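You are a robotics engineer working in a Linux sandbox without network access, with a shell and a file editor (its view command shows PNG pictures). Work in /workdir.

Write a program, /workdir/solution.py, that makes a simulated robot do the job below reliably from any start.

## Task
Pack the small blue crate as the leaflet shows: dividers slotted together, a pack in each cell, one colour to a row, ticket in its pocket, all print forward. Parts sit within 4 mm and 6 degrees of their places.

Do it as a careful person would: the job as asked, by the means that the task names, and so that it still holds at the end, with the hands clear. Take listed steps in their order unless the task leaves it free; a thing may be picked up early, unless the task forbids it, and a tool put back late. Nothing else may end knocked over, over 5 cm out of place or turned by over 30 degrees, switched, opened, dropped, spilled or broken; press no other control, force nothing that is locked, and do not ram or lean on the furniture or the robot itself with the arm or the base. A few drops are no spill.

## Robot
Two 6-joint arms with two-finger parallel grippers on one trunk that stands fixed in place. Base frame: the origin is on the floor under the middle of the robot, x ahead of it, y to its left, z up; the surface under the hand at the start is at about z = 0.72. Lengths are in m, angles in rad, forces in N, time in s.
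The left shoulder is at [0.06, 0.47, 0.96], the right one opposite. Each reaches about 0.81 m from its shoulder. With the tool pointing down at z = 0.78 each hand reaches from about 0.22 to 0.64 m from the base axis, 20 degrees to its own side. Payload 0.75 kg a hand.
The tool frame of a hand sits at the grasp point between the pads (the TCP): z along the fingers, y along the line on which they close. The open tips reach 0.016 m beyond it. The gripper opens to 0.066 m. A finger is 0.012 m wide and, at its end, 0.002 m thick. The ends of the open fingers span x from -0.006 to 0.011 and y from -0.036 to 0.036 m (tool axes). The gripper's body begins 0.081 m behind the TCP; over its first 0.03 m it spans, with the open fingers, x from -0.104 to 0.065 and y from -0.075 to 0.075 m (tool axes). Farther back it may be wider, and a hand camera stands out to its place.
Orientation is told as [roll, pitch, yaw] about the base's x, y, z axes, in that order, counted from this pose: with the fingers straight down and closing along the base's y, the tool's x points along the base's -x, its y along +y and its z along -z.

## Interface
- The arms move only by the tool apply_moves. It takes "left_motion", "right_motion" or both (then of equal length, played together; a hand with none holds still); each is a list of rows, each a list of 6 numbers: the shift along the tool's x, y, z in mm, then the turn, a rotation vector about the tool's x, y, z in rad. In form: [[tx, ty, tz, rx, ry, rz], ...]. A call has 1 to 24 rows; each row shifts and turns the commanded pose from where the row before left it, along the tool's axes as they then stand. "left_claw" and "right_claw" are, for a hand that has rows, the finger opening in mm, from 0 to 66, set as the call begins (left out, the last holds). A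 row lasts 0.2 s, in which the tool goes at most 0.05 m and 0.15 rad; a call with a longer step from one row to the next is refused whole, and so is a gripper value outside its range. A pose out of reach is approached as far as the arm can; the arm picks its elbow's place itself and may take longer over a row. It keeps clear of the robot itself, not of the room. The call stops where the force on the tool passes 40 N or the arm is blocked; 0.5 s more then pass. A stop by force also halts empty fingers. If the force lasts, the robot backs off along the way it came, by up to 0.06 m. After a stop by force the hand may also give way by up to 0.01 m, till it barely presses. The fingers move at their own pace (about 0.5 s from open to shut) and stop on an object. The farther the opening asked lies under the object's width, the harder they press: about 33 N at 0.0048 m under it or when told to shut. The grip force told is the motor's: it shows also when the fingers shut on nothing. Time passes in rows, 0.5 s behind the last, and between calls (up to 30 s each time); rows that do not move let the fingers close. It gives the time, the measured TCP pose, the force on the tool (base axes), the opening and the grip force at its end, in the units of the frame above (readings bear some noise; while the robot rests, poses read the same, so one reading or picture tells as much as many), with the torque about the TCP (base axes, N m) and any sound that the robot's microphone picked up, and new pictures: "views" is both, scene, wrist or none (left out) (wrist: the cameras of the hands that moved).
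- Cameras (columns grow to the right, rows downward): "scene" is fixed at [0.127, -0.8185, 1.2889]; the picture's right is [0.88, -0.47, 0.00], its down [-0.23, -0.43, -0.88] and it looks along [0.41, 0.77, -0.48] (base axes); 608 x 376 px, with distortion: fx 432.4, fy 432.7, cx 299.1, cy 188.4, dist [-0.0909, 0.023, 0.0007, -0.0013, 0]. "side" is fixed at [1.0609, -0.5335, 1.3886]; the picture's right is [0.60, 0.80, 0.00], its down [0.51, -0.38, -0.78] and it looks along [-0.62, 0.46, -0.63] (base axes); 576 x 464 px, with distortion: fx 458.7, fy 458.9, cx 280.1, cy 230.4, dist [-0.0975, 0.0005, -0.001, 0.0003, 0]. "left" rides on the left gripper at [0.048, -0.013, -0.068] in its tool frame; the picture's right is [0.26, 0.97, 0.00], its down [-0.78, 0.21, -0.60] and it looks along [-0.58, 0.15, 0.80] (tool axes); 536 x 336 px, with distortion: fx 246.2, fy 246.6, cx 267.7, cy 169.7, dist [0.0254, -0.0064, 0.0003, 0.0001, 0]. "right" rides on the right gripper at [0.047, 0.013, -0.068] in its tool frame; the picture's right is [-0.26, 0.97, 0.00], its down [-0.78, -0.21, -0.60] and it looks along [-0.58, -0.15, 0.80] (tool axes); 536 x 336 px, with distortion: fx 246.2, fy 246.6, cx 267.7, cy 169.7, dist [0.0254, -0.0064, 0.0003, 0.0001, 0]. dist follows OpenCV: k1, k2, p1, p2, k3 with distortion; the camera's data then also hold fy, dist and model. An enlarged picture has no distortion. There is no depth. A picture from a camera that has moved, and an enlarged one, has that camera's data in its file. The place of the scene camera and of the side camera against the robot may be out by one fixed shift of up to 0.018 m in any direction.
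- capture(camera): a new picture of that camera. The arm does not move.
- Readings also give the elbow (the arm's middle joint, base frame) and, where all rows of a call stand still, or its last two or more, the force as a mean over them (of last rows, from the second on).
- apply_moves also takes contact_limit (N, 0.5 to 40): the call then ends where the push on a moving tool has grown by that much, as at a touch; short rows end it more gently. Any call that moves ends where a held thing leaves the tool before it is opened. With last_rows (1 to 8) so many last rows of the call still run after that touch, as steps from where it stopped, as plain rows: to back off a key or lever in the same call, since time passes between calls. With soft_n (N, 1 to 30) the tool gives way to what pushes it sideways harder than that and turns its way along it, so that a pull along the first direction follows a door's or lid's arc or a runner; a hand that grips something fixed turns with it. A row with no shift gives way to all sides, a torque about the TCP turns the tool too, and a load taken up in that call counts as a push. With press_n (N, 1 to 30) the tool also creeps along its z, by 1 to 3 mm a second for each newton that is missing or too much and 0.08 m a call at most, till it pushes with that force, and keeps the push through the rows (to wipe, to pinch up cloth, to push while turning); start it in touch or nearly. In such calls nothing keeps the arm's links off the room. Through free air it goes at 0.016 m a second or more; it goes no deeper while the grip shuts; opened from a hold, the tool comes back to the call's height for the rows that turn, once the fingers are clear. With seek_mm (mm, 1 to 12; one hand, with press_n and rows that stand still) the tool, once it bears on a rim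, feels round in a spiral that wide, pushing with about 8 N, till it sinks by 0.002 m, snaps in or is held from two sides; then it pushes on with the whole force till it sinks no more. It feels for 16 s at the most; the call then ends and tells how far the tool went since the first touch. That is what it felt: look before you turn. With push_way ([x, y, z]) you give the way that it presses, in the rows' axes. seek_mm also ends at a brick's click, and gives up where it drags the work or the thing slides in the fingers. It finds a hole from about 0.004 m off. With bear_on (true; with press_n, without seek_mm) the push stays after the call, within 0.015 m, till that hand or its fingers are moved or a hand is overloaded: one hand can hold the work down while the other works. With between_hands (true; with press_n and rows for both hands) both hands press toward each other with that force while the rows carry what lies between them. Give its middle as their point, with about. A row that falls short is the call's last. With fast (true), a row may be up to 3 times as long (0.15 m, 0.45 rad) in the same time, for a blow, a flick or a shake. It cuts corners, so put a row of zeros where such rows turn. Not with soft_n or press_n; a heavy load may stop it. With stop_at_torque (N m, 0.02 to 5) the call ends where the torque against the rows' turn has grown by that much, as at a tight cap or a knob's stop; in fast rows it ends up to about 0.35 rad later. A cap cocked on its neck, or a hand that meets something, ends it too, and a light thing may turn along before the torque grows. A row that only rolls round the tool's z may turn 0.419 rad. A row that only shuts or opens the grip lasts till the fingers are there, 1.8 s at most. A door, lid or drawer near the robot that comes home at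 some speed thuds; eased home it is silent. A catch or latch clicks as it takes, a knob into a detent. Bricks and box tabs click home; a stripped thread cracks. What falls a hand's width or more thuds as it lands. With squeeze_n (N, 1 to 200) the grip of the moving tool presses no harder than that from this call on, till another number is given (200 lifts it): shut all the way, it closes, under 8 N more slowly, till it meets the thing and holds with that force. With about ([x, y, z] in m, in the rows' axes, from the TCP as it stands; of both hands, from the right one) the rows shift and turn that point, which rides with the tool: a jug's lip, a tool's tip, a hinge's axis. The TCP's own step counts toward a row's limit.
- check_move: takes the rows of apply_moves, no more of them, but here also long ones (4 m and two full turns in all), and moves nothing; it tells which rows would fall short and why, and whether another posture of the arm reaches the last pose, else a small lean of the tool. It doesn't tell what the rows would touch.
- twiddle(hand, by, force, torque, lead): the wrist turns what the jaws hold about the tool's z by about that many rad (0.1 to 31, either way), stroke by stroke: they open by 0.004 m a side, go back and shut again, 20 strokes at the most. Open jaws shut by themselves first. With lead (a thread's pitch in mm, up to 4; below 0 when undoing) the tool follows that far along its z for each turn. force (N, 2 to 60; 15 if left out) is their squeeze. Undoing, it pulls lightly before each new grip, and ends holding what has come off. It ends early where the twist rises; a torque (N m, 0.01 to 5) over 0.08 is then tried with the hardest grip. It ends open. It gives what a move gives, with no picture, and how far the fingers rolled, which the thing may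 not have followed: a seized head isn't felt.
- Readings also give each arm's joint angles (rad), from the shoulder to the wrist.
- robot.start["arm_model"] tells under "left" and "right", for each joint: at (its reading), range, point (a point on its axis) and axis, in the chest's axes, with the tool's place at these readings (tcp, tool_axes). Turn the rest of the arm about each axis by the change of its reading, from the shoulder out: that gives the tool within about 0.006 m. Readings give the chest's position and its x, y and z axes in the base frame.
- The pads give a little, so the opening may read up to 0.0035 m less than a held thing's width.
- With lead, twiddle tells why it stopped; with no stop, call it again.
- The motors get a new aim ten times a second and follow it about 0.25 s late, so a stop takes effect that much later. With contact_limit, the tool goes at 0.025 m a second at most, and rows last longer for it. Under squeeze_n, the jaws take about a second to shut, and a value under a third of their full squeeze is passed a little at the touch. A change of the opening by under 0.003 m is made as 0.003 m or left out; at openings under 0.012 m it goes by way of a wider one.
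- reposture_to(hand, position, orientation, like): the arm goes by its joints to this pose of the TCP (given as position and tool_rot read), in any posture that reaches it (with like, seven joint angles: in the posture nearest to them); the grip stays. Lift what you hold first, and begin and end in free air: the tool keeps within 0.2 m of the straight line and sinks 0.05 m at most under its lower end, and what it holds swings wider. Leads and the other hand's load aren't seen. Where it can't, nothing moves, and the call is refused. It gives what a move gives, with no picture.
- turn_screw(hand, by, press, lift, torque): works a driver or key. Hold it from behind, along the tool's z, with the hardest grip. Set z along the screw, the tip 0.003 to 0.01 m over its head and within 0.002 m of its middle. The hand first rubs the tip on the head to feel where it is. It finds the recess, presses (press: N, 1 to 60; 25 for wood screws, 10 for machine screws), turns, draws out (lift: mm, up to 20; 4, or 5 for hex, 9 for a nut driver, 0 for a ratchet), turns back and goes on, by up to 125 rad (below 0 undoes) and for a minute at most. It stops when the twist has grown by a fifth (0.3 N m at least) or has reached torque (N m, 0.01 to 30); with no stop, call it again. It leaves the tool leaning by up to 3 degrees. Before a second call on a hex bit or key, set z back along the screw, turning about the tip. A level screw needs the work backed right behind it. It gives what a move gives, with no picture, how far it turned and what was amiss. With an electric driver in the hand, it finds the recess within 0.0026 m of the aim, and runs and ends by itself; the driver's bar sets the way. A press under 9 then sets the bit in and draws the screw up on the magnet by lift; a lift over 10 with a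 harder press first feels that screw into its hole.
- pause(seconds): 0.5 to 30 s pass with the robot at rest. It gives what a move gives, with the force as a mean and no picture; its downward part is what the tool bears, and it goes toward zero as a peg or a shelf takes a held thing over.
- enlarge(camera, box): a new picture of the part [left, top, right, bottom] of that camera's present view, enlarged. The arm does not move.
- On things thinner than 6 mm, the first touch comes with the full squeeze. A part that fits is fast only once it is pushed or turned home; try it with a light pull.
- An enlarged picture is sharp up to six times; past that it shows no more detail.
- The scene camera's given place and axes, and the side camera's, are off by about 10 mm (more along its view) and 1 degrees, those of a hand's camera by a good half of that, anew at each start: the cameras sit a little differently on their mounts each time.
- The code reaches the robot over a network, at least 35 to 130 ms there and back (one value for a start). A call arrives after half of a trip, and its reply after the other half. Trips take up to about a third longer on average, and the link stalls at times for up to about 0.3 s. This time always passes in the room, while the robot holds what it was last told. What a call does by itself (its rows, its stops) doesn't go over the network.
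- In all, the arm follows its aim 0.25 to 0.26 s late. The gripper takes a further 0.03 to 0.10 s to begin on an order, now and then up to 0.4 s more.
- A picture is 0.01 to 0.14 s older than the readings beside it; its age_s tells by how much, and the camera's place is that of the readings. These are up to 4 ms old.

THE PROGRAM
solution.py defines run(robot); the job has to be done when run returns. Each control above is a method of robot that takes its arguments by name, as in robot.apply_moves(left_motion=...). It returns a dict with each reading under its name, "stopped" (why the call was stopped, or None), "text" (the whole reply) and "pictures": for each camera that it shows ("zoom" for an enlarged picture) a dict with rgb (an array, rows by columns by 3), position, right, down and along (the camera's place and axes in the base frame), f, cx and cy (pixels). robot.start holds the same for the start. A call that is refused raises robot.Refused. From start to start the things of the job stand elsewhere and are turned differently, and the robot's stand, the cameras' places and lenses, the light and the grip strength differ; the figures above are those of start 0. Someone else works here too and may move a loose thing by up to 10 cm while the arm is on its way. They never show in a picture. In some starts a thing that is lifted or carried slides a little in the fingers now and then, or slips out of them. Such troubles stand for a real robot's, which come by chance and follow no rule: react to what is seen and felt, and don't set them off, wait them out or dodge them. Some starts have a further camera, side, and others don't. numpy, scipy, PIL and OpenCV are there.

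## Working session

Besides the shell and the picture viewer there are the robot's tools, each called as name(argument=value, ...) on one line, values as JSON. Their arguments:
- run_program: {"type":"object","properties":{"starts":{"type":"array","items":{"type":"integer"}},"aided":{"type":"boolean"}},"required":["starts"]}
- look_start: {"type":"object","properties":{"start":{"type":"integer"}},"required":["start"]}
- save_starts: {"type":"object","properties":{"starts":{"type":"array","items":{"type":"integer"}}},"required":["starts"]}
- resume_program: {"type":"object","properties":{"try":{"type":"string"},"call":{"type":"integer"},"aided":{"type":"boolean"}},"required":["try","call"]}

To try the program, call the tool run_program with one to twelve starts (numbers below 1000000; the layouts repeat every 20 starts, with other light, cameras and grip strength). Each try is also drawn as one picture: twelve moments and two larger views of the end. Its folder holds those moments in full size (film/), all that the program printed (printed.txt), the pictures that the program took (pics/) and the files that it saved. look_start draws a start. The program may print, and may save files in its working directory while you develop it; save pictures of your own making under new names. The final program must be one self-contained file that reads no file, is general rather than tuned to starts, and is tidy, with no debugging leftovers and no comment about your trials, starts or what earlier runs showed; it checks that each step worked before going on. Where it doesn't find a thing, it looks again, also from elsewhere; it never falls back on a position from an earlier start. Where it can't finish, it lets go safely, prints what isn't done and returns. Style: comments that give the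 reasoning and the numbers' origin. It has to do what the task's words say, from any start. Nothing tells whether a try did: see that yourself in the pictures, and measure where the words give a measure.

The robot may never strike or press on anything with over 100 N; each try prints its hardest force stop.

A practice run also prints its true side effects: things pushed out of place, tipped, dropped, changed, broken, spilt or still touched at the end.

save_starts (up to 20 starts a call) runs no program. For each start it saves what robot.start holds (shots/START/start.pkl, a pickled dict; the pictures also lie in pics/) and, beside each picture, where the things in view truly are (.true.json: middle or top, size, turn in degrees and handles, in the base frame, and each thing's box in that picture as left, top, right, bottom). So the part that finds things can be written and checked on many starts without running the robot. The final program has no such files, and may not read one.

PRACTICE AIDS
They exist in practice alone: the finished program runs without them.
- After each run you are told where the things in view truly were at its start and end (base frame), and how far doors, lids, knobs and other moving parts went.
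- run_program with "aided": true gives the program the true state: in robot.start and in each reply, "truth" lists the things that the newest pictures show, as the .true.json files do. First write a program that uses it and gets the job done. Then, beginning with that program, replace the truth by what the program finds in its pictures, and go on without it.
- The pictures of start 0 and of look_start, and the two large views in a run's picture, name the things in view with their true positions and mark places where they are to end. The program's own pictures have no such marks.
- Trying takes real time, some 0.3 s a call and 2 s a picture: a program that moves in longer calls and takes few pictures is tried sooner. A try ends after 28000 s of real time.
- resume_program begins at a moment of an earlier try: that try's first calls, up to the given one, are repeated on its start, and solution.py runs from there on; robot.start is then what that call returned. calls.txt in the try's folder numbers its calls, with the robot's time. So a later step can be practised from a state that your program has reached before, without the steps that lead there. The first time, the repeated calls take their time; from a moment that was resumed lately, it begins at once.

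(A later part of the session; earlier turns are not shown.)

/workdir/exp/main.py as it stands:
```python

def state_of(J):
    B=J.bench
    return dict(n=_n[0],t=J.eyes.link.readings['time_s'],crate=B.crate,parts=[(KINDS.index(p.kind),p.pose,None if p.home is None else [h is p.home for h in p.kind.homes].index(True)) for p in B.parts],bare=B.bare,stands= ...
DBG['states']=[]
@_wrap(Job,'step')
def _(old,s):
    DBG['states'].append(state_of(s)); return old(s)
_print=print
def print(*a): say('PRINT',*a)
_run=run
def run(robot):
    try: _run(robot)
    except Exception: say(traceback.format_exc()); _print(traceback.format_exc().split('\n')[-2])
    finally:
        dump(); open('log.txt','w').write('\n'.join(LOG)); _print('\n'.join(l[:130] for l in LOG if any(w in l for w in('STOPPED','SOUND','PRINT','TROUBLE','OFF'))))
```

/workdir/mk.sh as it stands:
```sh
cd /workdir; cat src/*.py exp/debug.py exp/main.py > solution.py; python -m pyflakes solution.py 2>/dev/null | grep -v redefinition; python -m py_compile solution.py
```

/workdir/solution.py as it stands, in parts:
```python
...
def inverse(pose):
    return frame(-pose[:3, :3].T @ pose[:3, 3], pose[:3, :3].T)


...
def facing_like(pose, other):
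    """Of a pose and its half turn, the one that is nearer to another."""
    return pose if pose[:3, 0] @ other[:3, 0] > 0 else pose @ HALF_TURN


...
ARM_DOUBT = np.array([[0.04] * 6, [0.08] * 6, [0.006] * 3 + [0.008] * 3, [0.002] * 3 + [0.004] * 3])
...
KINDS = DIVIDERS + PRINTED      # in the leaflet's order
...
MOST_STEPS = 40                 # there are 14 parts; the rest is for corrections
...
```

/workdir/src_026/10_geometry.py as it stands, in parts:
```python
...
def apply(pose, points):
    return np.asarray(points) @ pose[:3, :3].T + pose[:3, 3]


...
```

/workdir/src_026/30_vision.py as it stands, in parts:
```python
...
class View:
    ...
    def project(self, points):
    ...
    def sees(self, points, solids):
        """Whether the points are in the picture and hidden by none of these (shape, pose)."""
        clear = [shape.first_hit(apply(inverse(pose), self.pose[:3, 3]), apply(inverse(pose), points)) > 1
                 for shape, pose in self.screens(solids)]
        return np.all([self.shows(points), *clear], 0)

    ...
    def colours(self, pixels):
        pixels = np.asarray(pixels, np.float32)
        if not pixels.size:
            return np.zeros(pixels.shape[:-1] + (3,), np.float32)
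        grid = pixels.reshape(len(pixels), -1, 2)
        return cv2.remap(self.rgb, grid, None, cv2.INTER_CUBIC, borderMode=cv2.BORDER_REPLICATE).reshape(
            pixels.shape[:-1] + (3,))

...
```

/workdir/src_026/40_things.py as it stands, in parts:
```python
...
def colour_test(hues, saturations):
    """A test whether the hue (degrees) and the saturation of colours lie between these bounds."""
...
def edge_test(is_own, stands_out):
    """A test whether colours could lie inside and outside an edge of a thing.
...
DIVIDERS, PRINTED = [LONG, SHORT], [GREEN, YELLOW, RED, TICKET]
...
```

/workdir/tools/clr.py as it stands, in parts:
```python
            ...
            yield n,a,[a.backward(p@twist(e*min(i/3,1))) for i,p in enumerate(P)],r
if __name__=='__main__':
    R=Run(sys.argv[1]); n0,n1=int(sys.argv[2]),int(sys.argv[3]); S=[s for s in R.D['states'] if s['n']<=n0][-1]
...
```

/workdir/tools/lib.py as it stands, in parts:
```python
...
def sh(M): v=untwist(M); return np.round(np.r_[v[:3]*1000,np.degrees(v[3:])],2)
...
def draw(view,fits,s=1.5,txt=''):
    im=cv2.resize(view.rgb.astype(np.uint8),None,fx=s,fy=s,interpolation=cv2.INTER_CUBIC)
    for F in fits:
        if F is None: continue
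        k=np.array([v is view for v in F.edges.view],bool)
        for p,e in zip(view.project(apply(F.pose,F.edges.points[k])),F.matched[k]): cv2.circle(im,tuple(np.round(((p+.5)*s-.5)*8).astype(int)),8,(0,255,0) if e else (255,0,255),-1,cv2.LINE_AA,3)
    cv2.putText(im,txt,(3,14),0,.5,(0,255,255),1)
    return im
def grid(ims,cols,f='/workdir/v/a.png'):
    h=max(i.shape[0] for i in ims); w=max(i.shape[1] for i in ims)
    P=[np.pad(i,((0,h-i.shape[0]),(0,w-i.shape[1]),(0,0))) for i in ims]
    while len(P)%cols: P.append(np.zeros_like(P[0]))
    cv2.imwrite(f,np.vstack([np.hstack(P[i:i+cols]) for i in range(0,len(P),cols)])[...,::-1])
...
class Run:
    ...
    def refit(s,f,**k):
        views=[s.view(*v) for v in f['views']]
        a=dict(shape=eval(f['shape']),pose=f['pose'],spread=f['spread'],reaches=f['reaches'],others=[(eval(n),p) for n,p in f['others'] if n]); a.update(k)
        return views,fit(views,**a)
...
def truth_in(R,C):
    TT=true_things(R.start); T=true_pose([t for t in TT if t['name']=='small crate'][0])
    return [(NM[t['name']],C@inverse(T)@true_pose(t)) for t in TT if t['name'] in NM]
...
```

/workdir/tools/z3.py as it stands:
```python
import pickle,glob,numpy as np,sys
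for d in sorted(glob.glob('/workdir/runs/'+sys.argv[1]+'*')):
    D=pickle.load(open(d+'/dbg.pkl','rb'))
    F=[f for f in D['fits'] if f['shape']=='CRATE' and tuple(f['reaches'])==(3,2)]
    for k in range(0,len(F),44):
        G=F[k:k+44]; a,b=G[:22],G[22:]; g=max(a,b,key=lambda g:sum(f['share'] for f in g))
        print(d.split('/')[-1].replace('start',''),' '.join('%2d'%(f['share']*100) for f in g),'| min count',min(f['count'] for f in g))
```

run_program(starts=[300,301,302,303,304,305,306,307,309,315])

```text
start 300: the program ran to its end; ended at 1420 s after 892 calls; force stops 0; side effects: none; picture: runs/027_start300/film.png
truly, at the start (base frame, m): small crate middle [0.526, -0.099, 0.764], turned -92.0 degrees; long divider middle [0.517, -0.31, 0.765], turned 8.0 degrees; short divider middle [0.528, -0.389, 0.765], turned 8.0 degrees; long divider middle [0.522, -0.349, 0.765], turned 8.0 degrees; short divider middle [0.533, -0.429, 0.765], turned 8.0 degrees; order ticket middle [0.539, -0.469, 0.766], turned 8.0 degrees; garlic pack middle [0.439, 0.251, 0.794], turned -78.0 degrees; garlic pack middle [0.54, 0.165, 0.794], turned -76.0 degrees; garlic pack middle [0.338, 0.336, 0.794], turned -79.0 degrees; salted pack middle [0.49, 0.373, 0.794], turned -73.0 degrees; salted pack middle [0.388, 0.128, 0.794], turned -75.0 degrees; salted pack middle [0.414, 0.355, 0.794], turned -76.0 degrees; chilli pack middle [0.363, 0.232, 0.794], turned -73.0 degrees; chilli pack middle [0.464, 0.147, 0.794], turned -79.0 degrees; chilli pack middle [0.515, 0.269, 0.794], turned -75.0 degrees; flavour tray middle [0.439, 0.251, 0.727], turned -76.0 degrees
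truly, at the end (base frame, m): small crate middle [0.401, -0.09, 0.764], turned -77.0 degrees; long divider middle [0.381, -0.094, 0.761], turned -77.0 degrees; short divider middle [0.396, -0.044, 0.761], turned 12.0 degrees; long divider middle [0.431, -0.083, 0.761], turned -77.0 degrees; short divider middle [0.416, -0.134, 0.761], turned 12.0 degrees; order ticket middle [0.322, -0.108, 0.796], turned -77.0 degrees; garlic pack middle [0.435, 0.013, 0.794], turned -77.0 degrees; garlic pack middle [0.456, -0.079, 0.794], turned -77.0 degrees; garlic pack middle [0.475, -0.166, 0.794], turned -77.0 degrees; salted pack middle [0.426, -0.177, 0.794], turned -78.0 degrees; salted pack middle [0.384, 0.002, 0.794], turned -78.0 degrees; salted pack middle [0.405, -0.091, 0.794], turned -77.0 degrees; chilli pack middle [0.376, -0.187, 0.794], turned -77.0 degrees; chilli pack middle [0.335, -0.011, 0.794], turned -77.0 degrees; chilli pack middle [0.356, -0.102, 0.794], turned -78.0 degrees; bench scale power button middle [0.574, 0.558, 0.747], slid to -0.0 (shut 0.0, open 0.002)
truly, parts that move: bench scale power button slides from 0 (shut) to 2 (open) mm: -0 at the start, -0 to -0 on the way, -0 at the end; bench scale tare button slides from 0 (shut) to 2 (open) mm: -0 at the start, -0 to -0 on the way, -0 at the end
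The crate is packed.

start 301: the program ran to its end; ended at 1484 s after 909 calls; force stops 0; side effects: none; picture: runs/027_start301/film.png
truly, at the start (base frame, m): small crate middle [0.419, -0.106, 0.764], turned -9.0 degrees; long divider middle [0.453, -0.311, 0.765], turned 19.0 degrees; short divider middle [0.48, -0.387, 0.765], turned 19.0 degrees; long divider middle [0.467, -0.349, 0.765], turned 19.0 degrees; short divider middle [0.493, -0.424, 0.765], turned 19.0 degrees; order ticket middle [0.507, -0.463, 0.766], turned 19.0 degrees; garlic pack middle [0.396, 0.26, 0.794], turned -82.0 degrees; garlic pack middle [0.49, 0.167, 0.794], turned -81.0 degrees; garlic pack middle [0.301, 0.352, 0.794], turned -84.0 degrees; salted pack middle [0.455, 0.378, 0.794], turned -78.0 degrees; salted pack middle [0.336, 0.141, 0.794], turned -79.0 degrees; salted pack middle [0.378, 0.365, 0.794], turned -81.0 degrees; chilli pack middle [0.319, 0.247, 0.794], turned -78.0 degrees; chilli pack middle [0.413, 0.154, 0.794], turned -84.0 degrees; chilli pack middle [0.473, 0.272, 0.794], turned -79.0 degrees; flavour tray middle [0.396, 0.26, 0.727], turned -81.0 degrees
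truly, at the end (base frame, m): small crate middle [0.419, -0.106, 0.764], turned -9.0 degrees; long divider middle [0.416, -0.127, 0.761], turned -9.0 degrees; short divider middle [0.466, -0.108, 0.761], turned 81.0 degrees; long divider middle [0.424, -0.077, 0.761], turned -9.0 degrees; short divider middle [0.375, -0.094, 0.761], turned 81.0 degrees; order ticket middle [0.406, -0.189, 0.796], turned -9.0 degrees; garlic pack middle [0.518, -0.066, 0.794], turned -9.0 degrees; garlic pack middle [0.337, -0.037, 0.794], turned -9.0 degrees; garlic pack middle [0.428, -0.052, 0.794], turned -9.0 degrees; salted pack middle [0.329, -0.09, 0.794], turned -9.0 degrees; salted pack middle [0.512, -0.116, 0.794], turned -9.0 degrees; salted pack middle [0.421, -0.102, 0.794], turned -9.0 degrees; chilli pack middle [0.503, -0.166, 0.794], turned -8.0 degrees; chilli pack middle [0.412, -0.154, 0.794], turned -8.0 degrees; chilli pack middle [0.321, -0.138, 0.794], turned -8.0 degrees; bench scale power button middle [0.524, 0.558, 0.747], slid to -0.0 (shut 0.0, open 0.002)
truly, parts that move: bench scale power button slides from 0 (shut) to 2 (open) mm: -0 at the start, -0 to -0 on the way, -0 at the end; bench scale tare button slides from 0 (shut) to 2 (open) mm: -0 at the start, -0 to -0 on the way, -0 at the end
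The crate is packed.

start 302: the program ran to its end; ended at 1368 s after 846 calls; force stops 0; side effects: none; picture: runs/027_start302/film.png
truly, at the start (base frame, m): small crate middle [0.424, -0.075, 0.764], turned -25.0 degrees; long divider middle [0.465, -0.267, 0.765], turned 9.0 degrees; short divider middle [0.477, -0.346, 0.765], turned 9.0 degrees; long divider middle [0.471, -0.307, 0.765], turned 9.0 degrees; short divider middle [0.483, -0.386, 0.765], turned 9.0 degrees; order ticket middle [0.49, -0.426, 0.766], turned 9.0 degrees; garlic pack middle [0.394, 0.276, 0.794], turned -85.0 degrees; garlic pack middle [0.484, 0.179, 0.794], turned -83.0 degrees; garlic pack middle [0.304, 0.373, 0.794], turned -86.0 degrees; salted pack middle [0.459, 0.391, 0.794], turned -80.0 degrees; salted pack middle [0.329, 0.161, 0.794], turned -82.0 degrees; salted pack middle [0.382, 0.382, 0.794], turned -83.0 degrees; chilli pack middle [0.317, 0.267, 0.794], turned -80.0 degrees; chilli pack middle [0.406, 0.17, 0.794], turned -86.0 degrees; chilli pack middle [0.471, 0.285, 0.794], turned -82.0 degrees; flavour tray middle [0.394, 0.276, 0.727], turned -83.0 degrees
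truly, at the end (base frame, m): small crate middle [0.425, -0.076, 0.764], turned -26.0 degrees; long divider middle [0.416, -0.095, 0.761], turned -25.0 degrees; short divider middle [0.385, -0.052, 0.761], turned 65.0 degrees; long divider middle [0.438, -0.049, 0.761], turned 155.0 degrees; short divider middle [0.468, -0.091, 0.761], turned -116.0 degrees; order ticket middle [0.388, -0.151, 0.796], turned -25.0 degrees; garlic pack middle [0.366, 0.013, 0.794], turned -26.0 degrees; garlic pack middle [0.449, -0.028, 0.794], turned -26.0 degrees; garlic pack middle [0.532, -0.065, 0.794], turned -26.0 degrees; salted pack middle [0.427, -0.072, 0.794], turned -26.0 degrees; salted pack middle [0.344, -0.032, 0.794], turned -26.0 degrees; salted pack middle [0.509, -0.111, 0.794], turned -26.0 degrees; chilli pack middle [0.488, -0.158, 0.794], turned -26.0 degrees; chilli pack middle [0.405, -0.118, 0.794], turned -26.0 degrees; chilli pack middle [0.322, -0.077, 0.794], turned -26.0 degrees; bench scale tare button middle [0.524, 0.579, 0.747], slid to -0.0 (shut 0.0, open 0.002)
truly, parts that move: bench scale tare button slides from 0 (shut) to 2 (open) mm: -0 at the start, -0 to -0 on the way, -0 at the end
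The crate is packed.

start 303: the program ran to its end; ended at 1428 s after 871 calls; force stops 0; side effects: none; picture: runs/027_start303/film.png
truly, at the start (base frame, m): small crate middle [0.553, 0.045, 0.764], turned -83.0 degrees; long divider middle [0.526, -0.178, 0.765], turned 5.0 degrees; short divider middle [0.532, -0.258, 0.765], turned 5.0 degrees; long divider middle [0.529, -0.218, 0.765], turned 5.0 degrees; short divider middle [0.536, -0.297, 0.765], turned 5.0 degrees; order ticket middle [0.539, -0.338, 0.766], turned 5.0 degrees; garlic pack middle [0.481, 0.4, 0.794], turned -73.0 degrees; garlic pack middle [0.588, 0.323, 0.794], turned -72.0 degrees; garlic pack middle [0.373, 0.477, 0.794], turned -75.0 degrees; salted pack middle [0.521, 0.526, 0.794], turned -69.0 degrees; salted pack middle [0.44, 0.274, 0.794], turned -70.0 degrees; salted pack middle [0.447, 0.502, 0.794], turned -72.0 degrees; chilli pack middle [0.407, 0.376, 0.794], turned -69.0 degrees; chilli pack middle [0.514, 0.299, 0.794], turned -75.0 degrees; chilli pack middle [0.555, 0.425, 0.794], turned -70.0 degrees; flavour tray middle [0.481, 0.4, 0.727], turned -72.0 degrees
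truly, at the end (base frame, m): small crate middle [0.448, -0.003, 0.764], turned -76.0 degrees; long divider middle [0.477, 0.004, 0.761], turned 104.0 degrees; short divider middle [0.442, 0.042, 0.761], turned 14.0 degrees; long divider middle [0.428, -0.008, 0.761], turned 104.0 degrees; short divider middle [0.464, -0.047, 0.761], turned 14.0 degrees; order ticket middle [0.369, -0.024, 0.796], turned -76.0 degrees; garlic pack middle [0.524, -0.079, 0.794], turned -76.0 degrees; garlic pack middle [0.502, 0.011, 0.794], turned -76.0 degrees; garlic pack middle [0.479, 0.1, 0.794], turned -76.0 degrees; salted pack middle [0.473, -0.092, 0.794], turned -76.0 degrees; salted pack middle [0.451, -0.005, 0.794], turned -77.0 degrees; salted pack middle [0.429, 0.088, 0.794], turned -76.0 degrees; chilli pack middle [0.426, -0.105, 0.794], turned -76.0 degrees; chilli pack middle [0.403, -0.015, 0.794], turned -76.0 degrees; chilli pack middle [0.38, 0.074, 0.794], turned -76.0 degrees; flavour tray middle [0.481, 0.4, 0.727], turned -72.0 degrees
truly, parts that move: bench scale tare button slides from 0 (shut) to 2 (open) mm: -0 at the start, -0 to -0 on the way, -0 at the end
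The crate is packed.

start 304: the program ran to its end; ended at 1450 s after 862 calls; force stops 0; side effects: none; picture: runs/027_start304/film.png
truly, at the start (base frame, m): small crate middle [0.428, -0.103, 0.764], turned -86.0 degrees; long divider middle [0.442, -0.318, 0.765], turned -2.0 degrees; short divider middle [0.438, -0.398, 0.765], turned -2.0 degrees; long divider middle [0.44, -0.358, 0.765], turned -2.0 degrees; short divider middle [0.437, -0.438, 0.765], turned -2.0 degrees; order ticket middle [0.435, -0.479, 0.766], turned -2.0 degrees; garlic pack middle [0.392, 0.241, 0.794], turned -83.0 degrees; garlic pack middle [0.484, 0.146, 0.794], turned -82.0 degrees; garlic pack middle [0.299, 0.336, 0.794], turned -85.0 degrees; salted pack middle [0.454, 0.358, 0.794], turned -79.0 degrees; salted pack middle [0.329, 0.124, 0.794], turned -80.0 degrees; salted pack middle [0.376, 0.347, 0.794], turned -82.0 degrees; chilli pack middle [0.314, 0.23, 0.794], turned -79.0 degrees; chilli pack middle [0.407, 0.135, 0.794], turned -85.0 degrees; chilli pack middle [0.469, 0.252, 0.794], turned -80.0 degrees; flavour tray middle [0.392, 0.241, 0.727], turned -82.0 degrees
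truly, at the end (base frame, m): small crate middle [0.429, -0.103, 0.764], turned -86.0 degrees; long divider middle [0.458, -0.101, 0.761], turned 94.0 degrees; short divider middle [0.43, -0.057, 0.761], turned -176.0 degrees; long divider middle [0.408, -0.105, 0.761], turned 94.0 degrees; short divider middle [0.436, -0.149, 0.761], turned -175.0 degrees; order ticket middle [0.347, -0.11, 0.796], turned -86.0 degrees; garlic pack middle [0.477, -0.009, 0.794], turned -86.0 degrees; garlic pack middle [0.485, -0.099, 0.794], turned -86.0 degrees; garlic pack middle [0.49, -0.19, 0.794], turned -85.0 degrees; salted pack middle [0.44, -0.194, 0.794], turned -86.0 degrees; salted pack middle [0.434, -0.103, 0.794], turned -86.0 degrees; salted pack middle [0.426, -0.01, 0.794], turned -86.0 degrees; chilli pack middle [0.375, -0.013, 0.794], turned -85.0 degrees; chilli pack middle [0.383, -0.108, 0.794], turned -86.0 degrees; chilli pack middle [0.389, -0.197, 0.794], turned -85.0 degrees; divider stand middle [0.438, -0.401, 0.734], turned -92.0 degrees
truly, parts that move: bench scale power button slides from 0 (shut) to 2 (open) mm: -0 at the start, -0 to -0 on the way, -0 at the end; bench scale tare button slides from 0 (shut) to 2 (open) mm: -0 at the start, -0 to -0 on the way, -0 at the end
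The crate is packed.

start 305: the program ran to its end; ended at 1903 s after 654 calls; force stops 0; side effects: none; picture: runs/027_start305/film.png
truly, at the start (base frame, m): small crate middle [0.471, -0.201, 0.764], turned 4.0 degrees; long divider middle [0.512, -0.365, 0.765], turned -8.0 degrees; short divider middle [0.5, -0.444, 0.765], turned -8.0 degrees; long divider middle [0.506, -0.405, 0.765], turned -8.0 degrees; short divider middle [0.494, -0.484, 0.765], turned -8.0 degrees; order ticket middle [0.489, -0.524, 0.766], turned -8.0 degrees; garlic pack middle [0.438, 0.184, 0.794], turned -82.0 degrees; garlic pack middle [0.533, 0.092, 0.794], turned -80.0 degrees; garlic pack middle [0.342, 0.276, 0.794], turned -83.0 degrees; salted pack middle [0.496, 0.303, 0.794], turned -77.0 degrees; salted pack middle [0.379, 0.066, 0.794], turned -79.0 degrees; salted pack middle [0.419, 0.29, 0.794], turned -80.0 degrees; chilli pack middle [0.361, 0.171, 0.794], turned -77.0 degrees; chilli pack middle [0.456, 0.079, 0.794], turned -83.0 degrees; chilli pack middle [0.514, 0.198, 0.794], turned -79.0 degrees; flavour tray middle [0.438, 0.184, 0.727], turned -80.0 degrees
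truly, at the end (base frame, m): small crate middle [0.471, -0.201, 0.764], turned 4.0 degrees; long divider middle [0.469, -0.17, 0.761], turned -176.0 degrees; short divider middle [0.499, -0.448, 0.765], turned -9.0 degrees; long divider middle [0.505, -0.408, 0.765], turned -9.0 degrees; short divider middle [0.493, -0.487, 0.765], turned -9.0 degrees; order ticket middle [0.487, -0.528, 0.766], turned -9.0 degrees; garlic pack middle [0.438, 0.184, 0.794], turned -82.0 degrees; garlic pack middle [0.533, 0.092, 0.794], turned -80.0 degrees; garlic pack middle [0.342, 0.276, 0.794], turned -83.0 degrees; salted pack middle [0.496, 0.303, 0.794], turned -77.0 degrees; salted pack middle [0.379, 0.066, 0.794], turned -79.0 degrees; salted pack middle [0.419, 0.29, 0.794], turned -80.0 degrees; chilli pack middle [0.361, 0.171, 0.794], turned -77.0 degrees; chilli pack middle [0.456, 0.079, 0.794], turned -83.0 degrees; chilli pack middle [0.514, 0.198, 0.794], turned -79.0 degrees; stiff open pouch middle [0.575, 0.71, 0.815], turned -95.0 degrees
truly, parts that move: bench scale tare button slides from 0 (shut) to 2 (open) mm: -0 at the start, -0 to -0 on the way, -0 at the end
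Setback: a long divider is not where it was.
Setback: a long divider is not where it was.
Setback: a long divider is not where it was.
Setback: a long divider is not where it was.
Setback: a long divider is not where it was.
Setback: a long divider is not where it was.
Setback: a long divider is not where it was.
Setback: a long divider is not where it was.
Not done. Not in place: 1 x long divider, 2 x short divider, 3 x green pack, 3 x yellow pack, 3 x red pack, 1 x ticket.

start 306: the program ran to its end; ended at 1416 s after 840 calls; force stops 0; side effects: none; picture: runs/027_start306/film.png
truly, at the start (base frame, m): small crate middle [0.413, -0.009, 0.764], turned -86.0 degrees; long divider middle [0.375, -0.233, 0.765], turned 7.0 degrees; short divider middle [0.385, -0.313, 0.765], turned 7.0 degrees; long divider middle [0.38, -0.273, 0.765], turned 7.0 degrees; short divider middle [0.389, -0.352, 0.765], turned 7.0 degrees; order ticket middle [0.395, -0.393, 0.766], turned 7.0 degrees; garlic pack middle [0.344, 0.326, 0.794], turned -85.0 degrees; garlic pack middle [0.434, 0.229, 0.794], turned -83.0 degrees; garlic pack middle [0.254, 0.423, 0.794], turned -86.0 degrees; salted pack middle [0.409, 0.441, 0.794], turned -80.0 degrees; salted pack middle [0.279, 0.211, 0.794], turned -82.0 degrees; salted pack middle [0.332, 0.432, 0.794], turned -83.0 degrees; chilli pack middle [0.267, 0.317, 0.794], turned -80.0 degrees; chilli pack middle [0.356, 0.22, 0.794], turned -86.0 degrees; chilli pack middle [0.421, 0.335, 0.794], turned -82.0 degrees; flavour tray middle [0.344, 0.326, 0.727], turned -83.0 degrees
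truly, at the end (base frame, m): small crate middle [0.414, -0.014, 0.764], turned -85.0 degrees; long divider middle [0.444, -0.012, 0.761], turned -85.0 degrees; short divider middle [0.423, -0.06, 0.761], turned 5.0 degrees; long divider middle [0.394, -0.016, 0.761], turned -85.0 degrees; short divider middle [0.415, 0.032, 0.761], turned -175.0 degrees; order ticket middle [0.333, -0.022, 0.796], turned -85.0 degrees; garlic pack middle [0.469, -0.009, 0.794], turned -85.0 degrees; garlic pack middle [0.461, 0.081, 0.794], turned -85.0 degrees; garlic pack middle [0.477, -0.101, 0.794], turned -85.0 degrees; salted pack middle [0.425, -0.106, 0.794], turned -86.0 degrees; salted pack middle [0.412, 0.077, 0.794], turned -85.0 degrees; salted pack middle [0.417, -0.012, 0.794], turned -85.0 degrees; chilli pack middle [0.359, 0.072, 0.794], turned -85.0 degrees; chilli pack middle [0.374, -0.109, 0.794], turned -85.0 degrees; chilli pack middle [0.367, -0.018, 0.794], turned -85.0 degrees; bench scale tare button middle [0.474, 0.629, 0.747], slid to -0.0 (shut 0.0, open 0.002)
truly, parts that move: bench scale tare button slides from 0 (shut) to 2 (open) mm: -0 at the start, -0 to -0 on the way, -0 at the end
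The crate is packed.

start 307: the program ran to its end; ended at 1688 s after 976 calls; force stops 0; side effects: none; picture: runs/027_start307/film.png
truly, at the start (base frame, m): small crate middle [0.414, -0.116, 0.764], turned 18.0 degrees; long divider middle [0.434, -0.322, 0.765], turned 6.0 degrees; short divider middle [0.443, -0.402, 0.765], turned 6.0 degrees; long divider middle [0.439, -0.362, 0.765], turned 6.0 degrees; short divider middle [0.448, -0.441, 0.765], turned 6.0 degrees; order ticket middle [0.452, -0.482, 0.766], turned 6.0 degrees; garlic pack middle [0.392, 0.239, 0.794], turned -84.0 degrees; garlic pack middle [0.483, 0.144, 0.794], turned -82.0 degrees; garlic pack middle [0.3, 0.335, 0.794], turned -85.0 degrees; salted pack middle [0.455, 0.356, 0.794], turned -79.0 degrees; salted pack middle [0.328, 0.123, 0.794], turned -81.0 degrees; salted pack middle [0.377, 0.345, 0.794], turned -82.0 degrees; chilli pack middle [0.314, 0.229, 0.794], turned -79.0 degrees; chilli pack middle [0.406, 0.133, 0.794], turned -85.0 degrees; chilli pack middle [0.469, 0.25, 0.794], turned -81.0 degrees; flavour tray middle [0.392, 0.239, 0.727], turned -82.0 degrees
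truly, at the end (base frame, m): small crate middle [0.414, -0.116, 0.764], turned 18.0 degrees; long divider middle [0.421, -0.136, 0.761], turned 18.0 degrees; short divider middle [0.37, -0.126, 0.761], turned 108.0 degrees; long divider middle [0.405, -0.088, 0.761], turned 18.0 degrees; short divider middle [0.457, -0.098, 0.761], turned -72.0 degrees; order ticket middle [0.442, -0.196, 0.796], turned 18.0 degrees; garlic pack middle [0.485, -0.034, 0.794], turned 18.0 degrees; garlic pack middle [0.31, -0.092, 0.794], turned 18.0 degrees; garlic pack middle [0.398, -0.064, 0.794], turned 18.0 degrees; salted pack middle [0.325, -0.141, 0.794], turned 18.0 degrees; salted pack middle [0.5, -0.082, 0.794], turned 18.0 degrees; salted pack middle [0.413, -0.112, 0.794], turned 18.0 degrees; chilli pack middle [0.516, -0.131, 0.794], turned 18.0 degrees; chilli pack middle [0.429, -0.161, 0.794], turned 19.0 degrees; chilli pack middle [0.342, -0.189, 0.794], turned 18.0 degrees; bench scale tare button middle [0.524, 0.529, 0.747], slid to -0.0 (shut 0.0, open 0.002)
truly, parts that move: bench scale tare button slides from 0 (shut) to 2 (open) mm: -0 at the start, -0 to -0 on the way, -0 at the end; bench scale power button slides from 0 (shut) to 2 (open) mm: -0 at the start, -0 to -0 on the way, -0 at the end
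The crate is packed.

start 309: the program ran to its end; ended at 1538 s after 923 calls; force stops 0; side effects: none; picture: runs/027_start309/film.png
truly, at the start (base frame, m): small crate middle [0.381, -0.146, 0.764], turned 166.0 degrees; long divider middle [0.374, -0.327, 0.765], turned 5.0 degrees; short divider middle [0.381, -0.406, 0.765], turned 5.0 degrees; long divider middle [0.378, -0.366, 0.765], turned 5.0 degrees; short divider middle [0.385, -0.446, 0.765], turned 5.0 degrees; order ticket middle [0.389, -0.487, 0.766], turned 5.0 degrees; garlic pack middle [0.344, 0.226, 0.794], turned -85.0 degrees; garlic pack middle [0.434, 0.129, 0.794], turned -83.0 degrees; garlic pack middle [0.254, 0.323, 0.794], turned -86.0 degrees; salted pack middle [0.409, 0.341, 0.794], turned -80.0 degrees; salted pack middle [0.279, 0.111, 0.794], turned -82.0 degrees; salted pack middle [0.332, 0.332, 0.794], turned -83.0 degrees; chilli pack middle [0.267, 0.217, 0.794], turned -80.0 degrees; chilli pack middle [0.356, 0.12, 0.794], turned -86.0 degrees; chilli pack middle [0.421, 0.235, 0.794], turned -82.0 degrees; divider stand middle [0.381, -0.406, 0.734], turned -85.0 degrees
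truly, at the end (base frame, m): small crate middle [0.382, -0.148, 0.764], turned 166.0 degrees; long divider middle [0.374, -0.177, 0.761], turned 165.0 degrees; short divider middle [0.336, -0.141, 0.761], turned -105.0 degrees; long divider middle [0.387, -0.127, 0.761], turned 165.0 degrees; short divider middle [0.425, -0.164, 0.761], turned -104.0 degrees; order ticket middle [0.402, -0.068, 0.796], turned 165.0 degrees; garlic pack middle [0.456, -0.225, 0.794], turned 166.0 degrees; garlic pack middle [0.368, -0.201, 0.794], turned 166.0 degrees; garlic pack middle [0.279, -0.179, 0.794], turned 165.0 degrees; salted pack middle [0.292, -0.129, 0.794], turned 166.0 degrees; salted pack middle [0.47, -0.174, 0.794], turned 166.0 degrees; salted pack middle [0.381, -0.152, 0.794], turned 166.0 degrees; chilli pack middle [0.392, -0.103, 0.794], turned 166.0 degrees; chilli pack middle [0.484, -0.125, 0.794], turned 166.0 degrees; chilli pack middle [0.304, -0.08, 0.794], turned 166.0 degrees; stiff open pouch middle [0.475, 0.76, 0.815], turned -95.0 degrees
truly, parts that move: bench scale power button slides from 0 (shut) to 2 (open) mm: -0 at the start, -0 to -0 on the way, -0 at the end
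The crate is packed.

start 315: the program ran to its end; ended at 1508 s after 931 calls; force stops 0; side effects: none; picture: runs/027_start315/film.png
truly, at the start (base frame, m): small crate middle [0.446, -0.06, 0.764], turned 177.0 degrees; long divider middle [0.419, -0.28, 0.765], turned 6.0 degrees; short divider middle [0.427, -0.36, 0.765], turned 6.0 degrees; long divider middle [0.423, -0.32, 0.765], turned 6.0 degrees; short divider middle [0.431, -0.4, 0.765], turned 6.0 degrees; order ticket middle [0.435, -0.44, 0.766], turned 6.0 degrees; garlic pack middle [0.394, 0.276, 0.794], turned -85.0 degrees; garlic pack middle [0.484, 0.179, 0.794], turned -83.0 degrees; garlic pack middle [0.304, 0.373, 0.794], turned -86.0 degrees; salted pack middle [0.459, 0.391, 0.794], turned -80.0 degrees; salted pack middle [0.329, 0.161, 0.794], turned -82.0 degrees; salted pack middle [0.382, 0.382, 0.794], turned -83.0 degrees; chilli pack middle [0.317, 0.267, 0.794], turned -80.0 degrees; chilli pack middle [0.406, 0.17, 0.794], turned -86.0 degrees; chilli pack middle [0.471, 0.285, 0.794], turned -82.0 degrees; flavour tray middle [0.394, 0.276, 0.727], turned -83.0 degrees
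truly, at the end (base frame, m): small crate middle [0.446, -0.061, 0.764], turned 177.0 degrees; long divider middle [0.445, -0.092, 0.761], turned 177.0 degrees; short divider middle [0.493, -0.068, 0.761], turned -93.0 degrees; long divider middle [0.447, -0.041, 0.761], turned 178.0 degrees; short divider middle [0.4, -0.064, 0.761], turned -92.0 degrees; order ticket middle [0.45, 0.02, 0.796], turned 177.0 degrees; garlic pack middle [0.537, -0.12, 0.794], turned 178.0 degrees; garlic pack middle [0.351, -0.112, 0.794], turned 178.0 degrees; garlic pack middle [0.444, -0.118, 0.794], turned 178.0 degrees; salted pack middle [0.353, -0.063, 0.794], turned 177.0 degrees; salted pack middle [0.538, -0.071, 0.794], turned 178.0 degrees; salted pack middle [0.446, -0.066, 0.794], turned 178.0 degrees; chilli pack middle [0.45, -0.016, 0.794], turned 178.0 degrees; chilli pack middle [0.355, -0.011, 0.794], turned 178.0 degrees; chilli pack middle [0.54, -0.021, 0.794], turned 177.0 degrees; divider stand middle [0.427, -0.361, 0.734], turned -84.0 degrees
truly, parts that move: bench scale tare button slides from 0 (shut) to 2 (open) mm: -0 at the start, -0 to -0 on the way, -0 at the end
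The crate is packed.
```

```bash
cd /workdir; cp solution.py final_027.py; cat > exp/short.py <<'E'
MOST_SETBACKS=2; MOST_STEPS=4
E
sh mk.sh; cat exp/short.py >> solution.py; ls runs/027_start305; grep -c . runs/027_start305/calls.txt
```

```text
calls.txt
film
film.png
pics
printed.txt
solution.py
654
```

run_program(starts=[305])

```text
start 305: the program ran to its end; ended at 695 s after 323 calls; force stops 0; side effects: none; picture: runs/028_start305/film.png
truly, at the start (base frame, m): small crate middle [0.471, -0.201, 0.764], turned 4.0 degrees; long divider middle [0.512, -0.365, 0.765], turned -8.0 degrees; short divider middle [0.5, -0.444, 0.765], turned -8.0 degrees; long divider middle [0.506, -0.405, 0.765], turned -8.0 degrees; short divider middle [0.494, -0.484, 0.765], turned -8.0 degrees; order ticket middle [0.489, -0.524, 0.766], turned -8.0 degrees; garlic pack middle [0.438, 0.184, 0.794], turned -82.0 degrees; garlic pack middle [0.533, 0.092, 0.794], turned -80.0 degrees; garlic pack middle [0.342, 0.276, 0.794], turned -83.0 degrees; salted pack middle [0.496, 0.303, 0.794], turned -77.0 degrees; salted pack middle [0.379, 0.066, 0.794], turned -79.0 degrees; salted pack middle [0.419, 0.29, 0.794], turned -80.0 degrees; chilli pack middle [0.361, 0.171, 0.794], turned -77.0 degrees; chilli pack middle [0.456, 0.079, 0.794], turned -83.0 degrees; chilli pack middle [0.514, 0.198, 0.794], turned -79.0 degrees; flavour tray middle [0.438, 0.184, 0.727], turned -80.0 degrees
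truly, at the end (base frame, m): small crate middle [0.475, -0.2, 0.764], turned 4.0 degrees; long divider middle [0.476, -0.221, 0.761], turned -176.0 degrees; short divider middle [0.5, -0.445, 0.765], turned -8.0 degrees; long divider middle [0.472, -0.171, 0.761], turned -176.0 degrees; short divider middle [0.494, -0.485, 0.765], turned -8.0 degrees; order ticket middle [0.488, -0.526, 0.766], turned -8.0 degrees; garlic pack middle [0.438, 0.184, 0.794], turned -82.0 degrees; garlic pack middle [0.533, 0.092, 0.794], turned -80.0 degrees; garlic pack middle [0.342, 0.276, 0.794], turned -83.0 degrees; salted pack middle [0.496, 0.303, 0.794], turned -77.0 degrees; salted pack middle [0.379, 0.066, 0.794], turned -79.0 degrees; salted pack middle [0.419, 0.29, 0.794], turned -80.0 degrees; chilli pack middle [0.361, 0.171, 0.794], turned -77.0 degrees; chilli pack middle [0.456, 0.079, 0.794], turned -83.0 degrees; chilli pack middle [0.514, 0.198, 0.794], turned -79.0 degrees; stiff open pouch middle [0.575, 0.71, 0.815], turned -95.0 degrees
truly, parts that move: bench scale tare button slides from 0 (shut) to 2 (open) mm: -0 at the start, -0 to -0 on the way, -0 at the end
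[257] TROUBLE a short divider is not where it was
[257] PRINT Setback: a short divider is not where it was.
[319] TROUBLE the fingers missed a short divider
[319] PRINT Setback: the fingers missed a short divider.
[323] PRINT Not done. Not in place: 2 x short divider, 3 x green pack, 3 x yellow pack, 3 x red pack, 1 x ticket.
```

```bash
cd /workdir; cp final_027.py solution.py; grep -v -E "held|print" runs/028_start305/log.txt | cut -c1-175; cd tools; python z3.py 028; cat > z14.py <<'E'
from lib import *
R=Run('028_start305'); ims=[]
print((R.D['states'][0]['arms']['right'][0]/ARM_DOUBT).round(1).ravel())
for S in R.D['states']:
    T=truth_in(R,R.D['states'][0]['crate'])
    for k,p,h in S['parts']:
        if k in(0,1,5) and h is None: t=min((t for K,t in T if K is KINDS[k]),key=lambda t:np.linalg.norm((t-p)[:3,3])); print(S['n'],KINDS[k].name,sh(inverse(facing_like(t,p))@p).round(1))
for f in R.fits:
    if len(f['views'])==1 and f['shape'] in('LONG.shape','SHORT.shape'):
        print(f['n'],f['shape'],f['reaches'],round(f['share'],2),f['count'],sh(inverse(f['pose'])@f['out']).round(1))
        if f['reaches'][0]==7.5: V,F=R.refit(f); ims.append(draw(V[0],[F],1.4,str(f['n'])))
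grid(ims,2,'/workdir/v/s305.png')
E
python z14.py
```

```text
[60] fixed scene True 0.63 52
[60] fixed side True 0.78 3
[114] long divider right from 502.6 -396.7 726.9 -0.0 0.0 172.3 to 0.0 25.5 6.0 0.0 0.0 0.0 grip 0.0 0.0 58.0 180.0 -0.0 0.0
[119]    stands -0.2 -1.0 0.0 -0.0 -0.0 -0.0 0.66 0.17/69
[171]    stands 0.5 0.1 -0.7 0.1 -0.1 -0.0 0.73 0.42/439
[172]    judged long divider ok -0.2 -1.3 -0.7 0.0 0.0 0.0 0.73 0.42/439
[172] long divider right from 506.7 -360.1 727.2 0.1 -0.0 172.4 to 0.0 -25.5 6.0 0.0 0.0 0.0 grip 0.0 0.0 58.0 0.0 180.0 0.0
[175]    stands 0.0 0.7 -0.0 -0.0 0.1 -0.1 0.59 0.17/57
[237]    stands 0.1 -0.2 0.2 -0.1 -0.0 -0.0 0.76 0.50/481
[238]    judged long divider ok 0.2 -0.3 0.2 -0.0 0.0 -0.2 0.76 0.50/481
[238] inspect
[252]    judged long divider ok -0.4 -0.9 -0.1 0.0 -0.3 0.2 0.62 0.47/649
[252]    judged long divider ok 0.2 -0.3 0.2 -0.0 -0.0 -0.2 0.74 0.50/498
[252] short divider right from 497.0 -436.9 727.2 0.1 0.0 172.4 to 46.0 0.0 6.0 0.0 0.0 90.0 grip 0.0 0.0 62.0 180.0 -0.0 0.0
[257] TROUBLE a short divider is not where it was
[257]    stands 0.0 0.0 0.0 0.0 0.0 0.0 0.38 0.04/23
[257] PRINT Setback: a short divider is not where it was.
[258] inspect
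[272]    judged long divider ok -0.0 -1.7 -1.1 0.0 -0.3 0.2 0.69 0.46/711
[272]    judged long divider ok 0.2 -0.3 0.2 -0.0 -0.0 -0.2 0.73 0.49/499
[309] short divider right from 433.1 -188.6 729.8 -0.0 0.2 5.9 to -46.0 0.0 6.0 0.0 0.0 90.0 grip 0.0 0.0 62.0 0.0 180.0 0.0
[317]    stands 0.2 -8.0 4.7 -0.0 -0.2 -1.2 0.57 0.01/130
[319] TROUBLE the fingers missed a short divider
[319] PRINT Setback: the fingers missed a short divider.
[323] PRINT Not done. Not in place: 2 x short divider, 3 x green pack, 3 x yellow pack, 3 x red pack, 1 x ticket.
028_305 62 66 73 71 69 70 73 62 64 70 72 71 70 62 65 71 65 61 64 68 63 60 | min count 623
[-0.3 -0.1  0.1  1.5  0.3  1.1  0.  -0.1 -0.1 -0.  -0.2 -0.   0.3 -0.2 -0.8  0.9 -0.6 -0.2  0.  -0.  -0.4  0.7  0.1 -0. ]
114 long divider [ 0.7 -1.8 -3.1  0.   0.  -0.4]
114 long divider [ 1.6  1.8 -2.8 -0.  -0.1 -0.3]
114 short divider [ 0.6 -0.7 -2.8  0.  -0.  -0.3]
114 short divider [ 0.5 -0.8 -4.   0.   0.  -0.5]
114 ticket [-1.1 -0.1  1.3  0.9 -0.  -0.5]
172 long divider [ 1.6  1.8 -2.8 -0.  -0.1 -0.3]
172 short divider [ 0.6 -0.7 -2.8  0.  -0.  -0.3]
172 short divider [ 0.5 -0.8 -4.   0.   0.  -0.5]
172 ticket [-1.1 -0.1  1.3  0.9 -0.  -0.5]
252 short divider [ 0.6 -0.7 -2.8  0.  -0.  -0.3]
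252 short divider [ 0.5 -0.8 -4.   0.   0.  -0.5]
252 ticket [-1.1 -0.1  1.3  0.9 -0.  -0.5]
309 short divider [ 1.   1.2 -4.3 -0.  -0.2 -0.3]
309 short divider [-95.6 238.9  -0.2  -0.    0.2  13.2]
309 ticket [-1.8 -2.4  1.1  1.8  0.  -0.5]
119 LONG.shape (7.5, 4, 2) 0.66 69 [-0.3 -1.   0.  -0.   0.  -0. ]
175 LONG.shape (7.5, 4, 2) 0.59 57 [ 0.1  0.7 -0.  -0.   0.  -0.1]
257 SHORT.shape (7.5, 4, 2) 0.38 23 [-0.  -3.5 -0.1 -0.   0.  -0.6]
257 SHORT.shape (15.0, 7, 2) 0.38 23 [-0.  -3.5 -0.1 -0.   0.  -0.6]
```

View /workdir/v/s305.png

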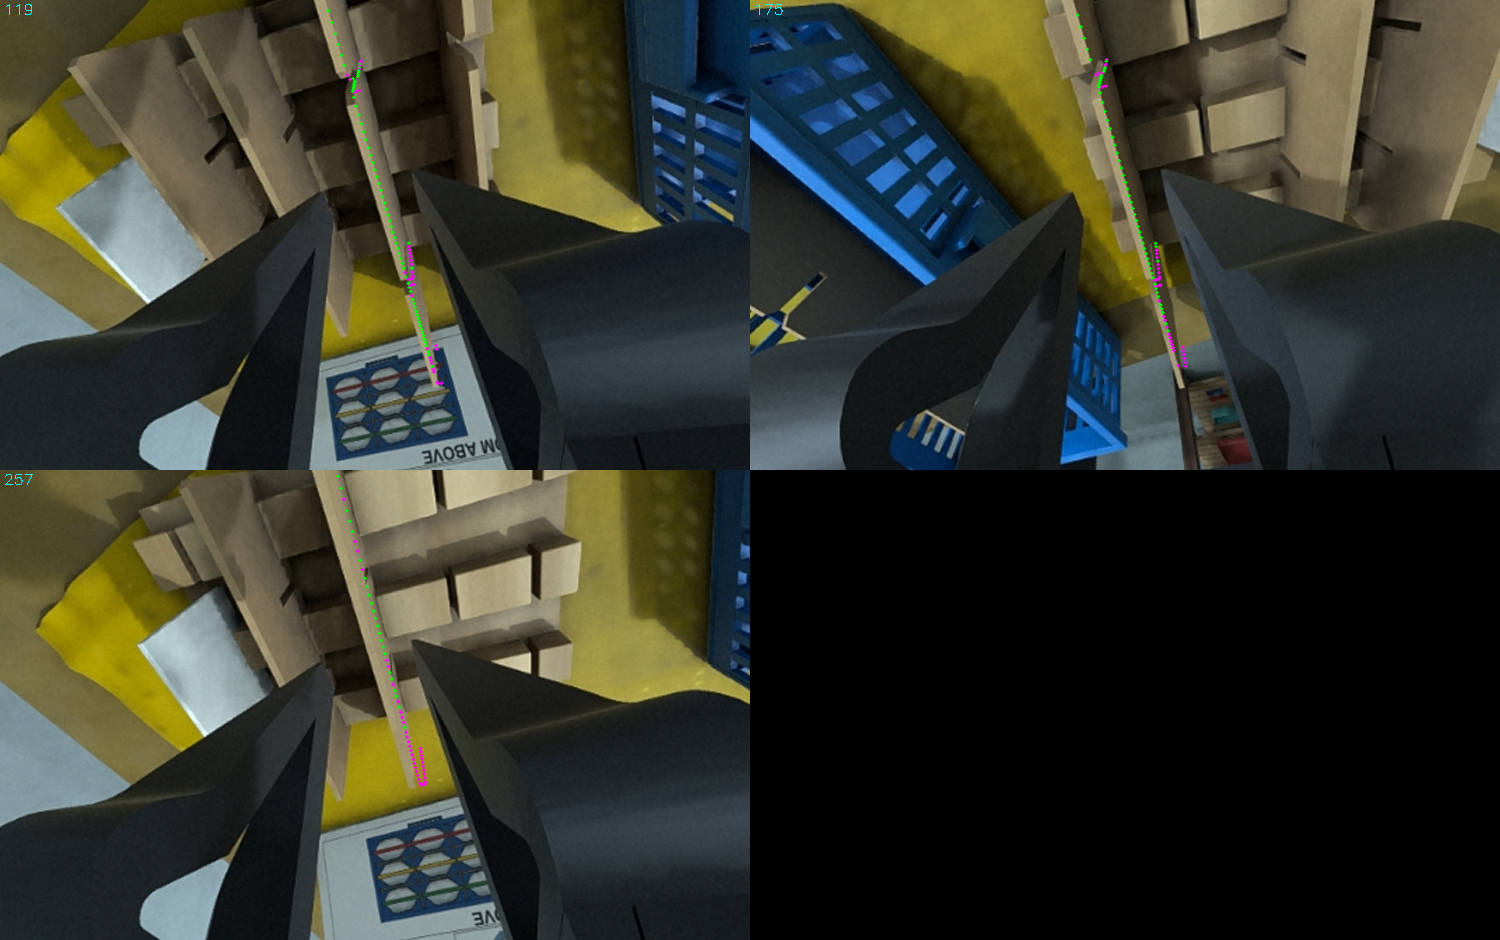

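```bash
cd /workdir; md5sum solution.py; sed -n 3,30p runs/028_start305/log.txt | cut -c1-150 | head -16
```

```text
a54b0241d2925dbe86fc2fd8e0550063  solution.py
[114]    print green pack 2.46
[114]    print green pack 1.27
[114]    print green pack 0.45
[114]    print yellow pack 1.00
[114]    print yellow pack 1.00
[114]    print yellow pack 0.97
[114]    print red pack 1.18
[114]    print red pack 1.65
[114]    print red pack 1.68
[114]    print ticket 1.76
[114] long divider right from 502.6 -396.7 726.9 -0.0 0.0 172.3 to 0.0 25.5 6.0 0.0 0.0 0.0 grip 0.0 0.0 58.0 180.0 -0.0 0.0
[119]    stands -0.2 -1.0 0.0 -0.0 -0.0 -0.0 0.66 0.17/69
[129]    held 0.7 -1.1 161.3 -0.3 -0.7 -0.4 | grip 1.4 0.0 -3.3 0.0 -0.5 0.0 0.77 0.51/699 0.71/312 0.78/1298 0.74/950 0.75/1164 room 0.61
[134]    held 0.7 -1.2 93.8 -0.2 -0.2 0.1 | grip 1.3 0.0 -3.6 0.0 -0.4 0.0 0.84 0.67/739 0.78/358 0.77/970 0.75/906 0.76/1088 room 0.54
[139]    held -0.6 -0.3 81.9 -0.2 0.1 0.0 | grip 1.0 0.0 -3.4 0.0 -0.4 0.0 0.81 0.68/695 0.79/355 0.78/859 0.75/843 0.76/1106 room 0.53
[144]    held -0.9 -1.0 70.5 -0.3 0.0 0.1 | grip 1.3 0.0 -3.4 0.0 -0.4 0.0 0.81 0.66/679 0.80/356 0.77/723 0.70/712 0.76/1133 room 0.51
```

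```bash
cd /workdir/tools; cat > z15.py <<'E'
from lib import *
def setc(s,h=(15,44)):
    for k in DIVIDERS: k.shape.is_own=edge_test(colour_test(h,(s,1)),False)
if __name__=='__main__':
  rows=[]
  for d in sorted(glob.glob('/workdir/runs/01[5-8]*')+glob.glob('/workdir/runs/02[1268]*')):
    R=Run(d.split('/')[-1])
    for f in R.fits:
        if len(f['views'])==1 and f['shape'] in('LONG.shape','SHORT.shape') and f['reaches'][0]==7.5:
            try: setc(.2); V,F0=R.refit(f)
            except Exception: continue
            setc(.12); V,F1=R.refit(f); K=eval(f['shape'][:-6]); P=apply(F1.pose,[[x,0,K.height] for x in np.linspace(-.04,.04,20)]); P=P[V[0].sees(P+[0,0,.001],[])]
            if not len(P): continue
            c=np.median(V[0].colours(V[0].project(P)),0); sat=1-c.min()/c.max(); hue=np.degrees(np.arctan2(3**.5*(c[1]-c[2]),2*c[0]-c[1]-c[2]))
            rows.append((sat,hue,F0.share,F1.share,sh(inverse(F0.pose)@F1.pose)[1],R.start,f['n']))
  A=np.array(sorted(rows)); print(len(A),'sat hue share0 share1 dy start n'); print(A[:8]); print(np.percentile(A[:,:5],[0,2,10,50,90,98,100],axis=0)); print(A[np.argsort(A[:,3])[:6]]); print(A[np.argsort(-abs(A[:,4]))[:6]])
E
timeout 570 python z15.py
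```

```text
252 sat hue share0 share1 dy start n
[[  0.25  41.02   0.66   0.68   0.   305.   119.  ]
 [  0.29  40.04   0.38   0.38   0.   305.   257.  ]
 [  0.33  38.51   0.9    0.9    0.   216.   208.  ]
 [  0.34  38.3    0.8    0.8    0.   216.    90.  ]
 [  0.35  43.44   0.56   0.56   0.   219.   297.  ]
 [  0.37  38.4    0.91   0.91   0.   158.   291.  ]
 [  0.37  38.78   1.     1.     0.   216.   253.  ]
 [  0.37  38.51   0.76   0.76   0.   158.   166.  ]]
[[ 0.25 29.88  0.28  0.28 -0.01]
 [ 0.37 30.93  0.56  0.56  0.  ]
 [ 0.38 32.67  0.73  0.73  0.  ]
 [ 0.43 35.04  0.84  0.84  0.  ]
 [ 0.47 38.15  1.    1.    0.  ]
 [ 0.57 39.86  1.    1.    0.  ]
 [ 0.65 43.44  1.    1.    0.03]]
[[  0.51  35.56   0.28   0.28   0.   176.   200.  ]
 [  0.29  40.04   0.38   0.38   0.   305.   257.  ]
 [  0.41  36.75   0.51   0.51   0.   183.   317.  ]
 [  0.43  34.84   0.52   0.52   0.   205.   205.  ]
 [  0.47  33.76   0.52   0.52   0.   218.   269.  ]
 [  0.35  43.44   0.56   0.56   0.   219.   297.  ]]
[[  0.42  34.16   0.78   0.83   0.03 215.    87.  ]
 [  0.38  35.29   0.83   0.84   0.01 210.   100.  ]
 [  0.42  33.65   0.93   0.93  -0.01 153.   245.  ]
 [  0.41  35.37   0.73   0.74  -0.01 146.    79.  ]
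 [  0.42  34.66   0.82   0.81   0.01 146.   134.  ]
 [  0.42  34.1    0.82   0.82  -0.01 215.   149.  ]]
```

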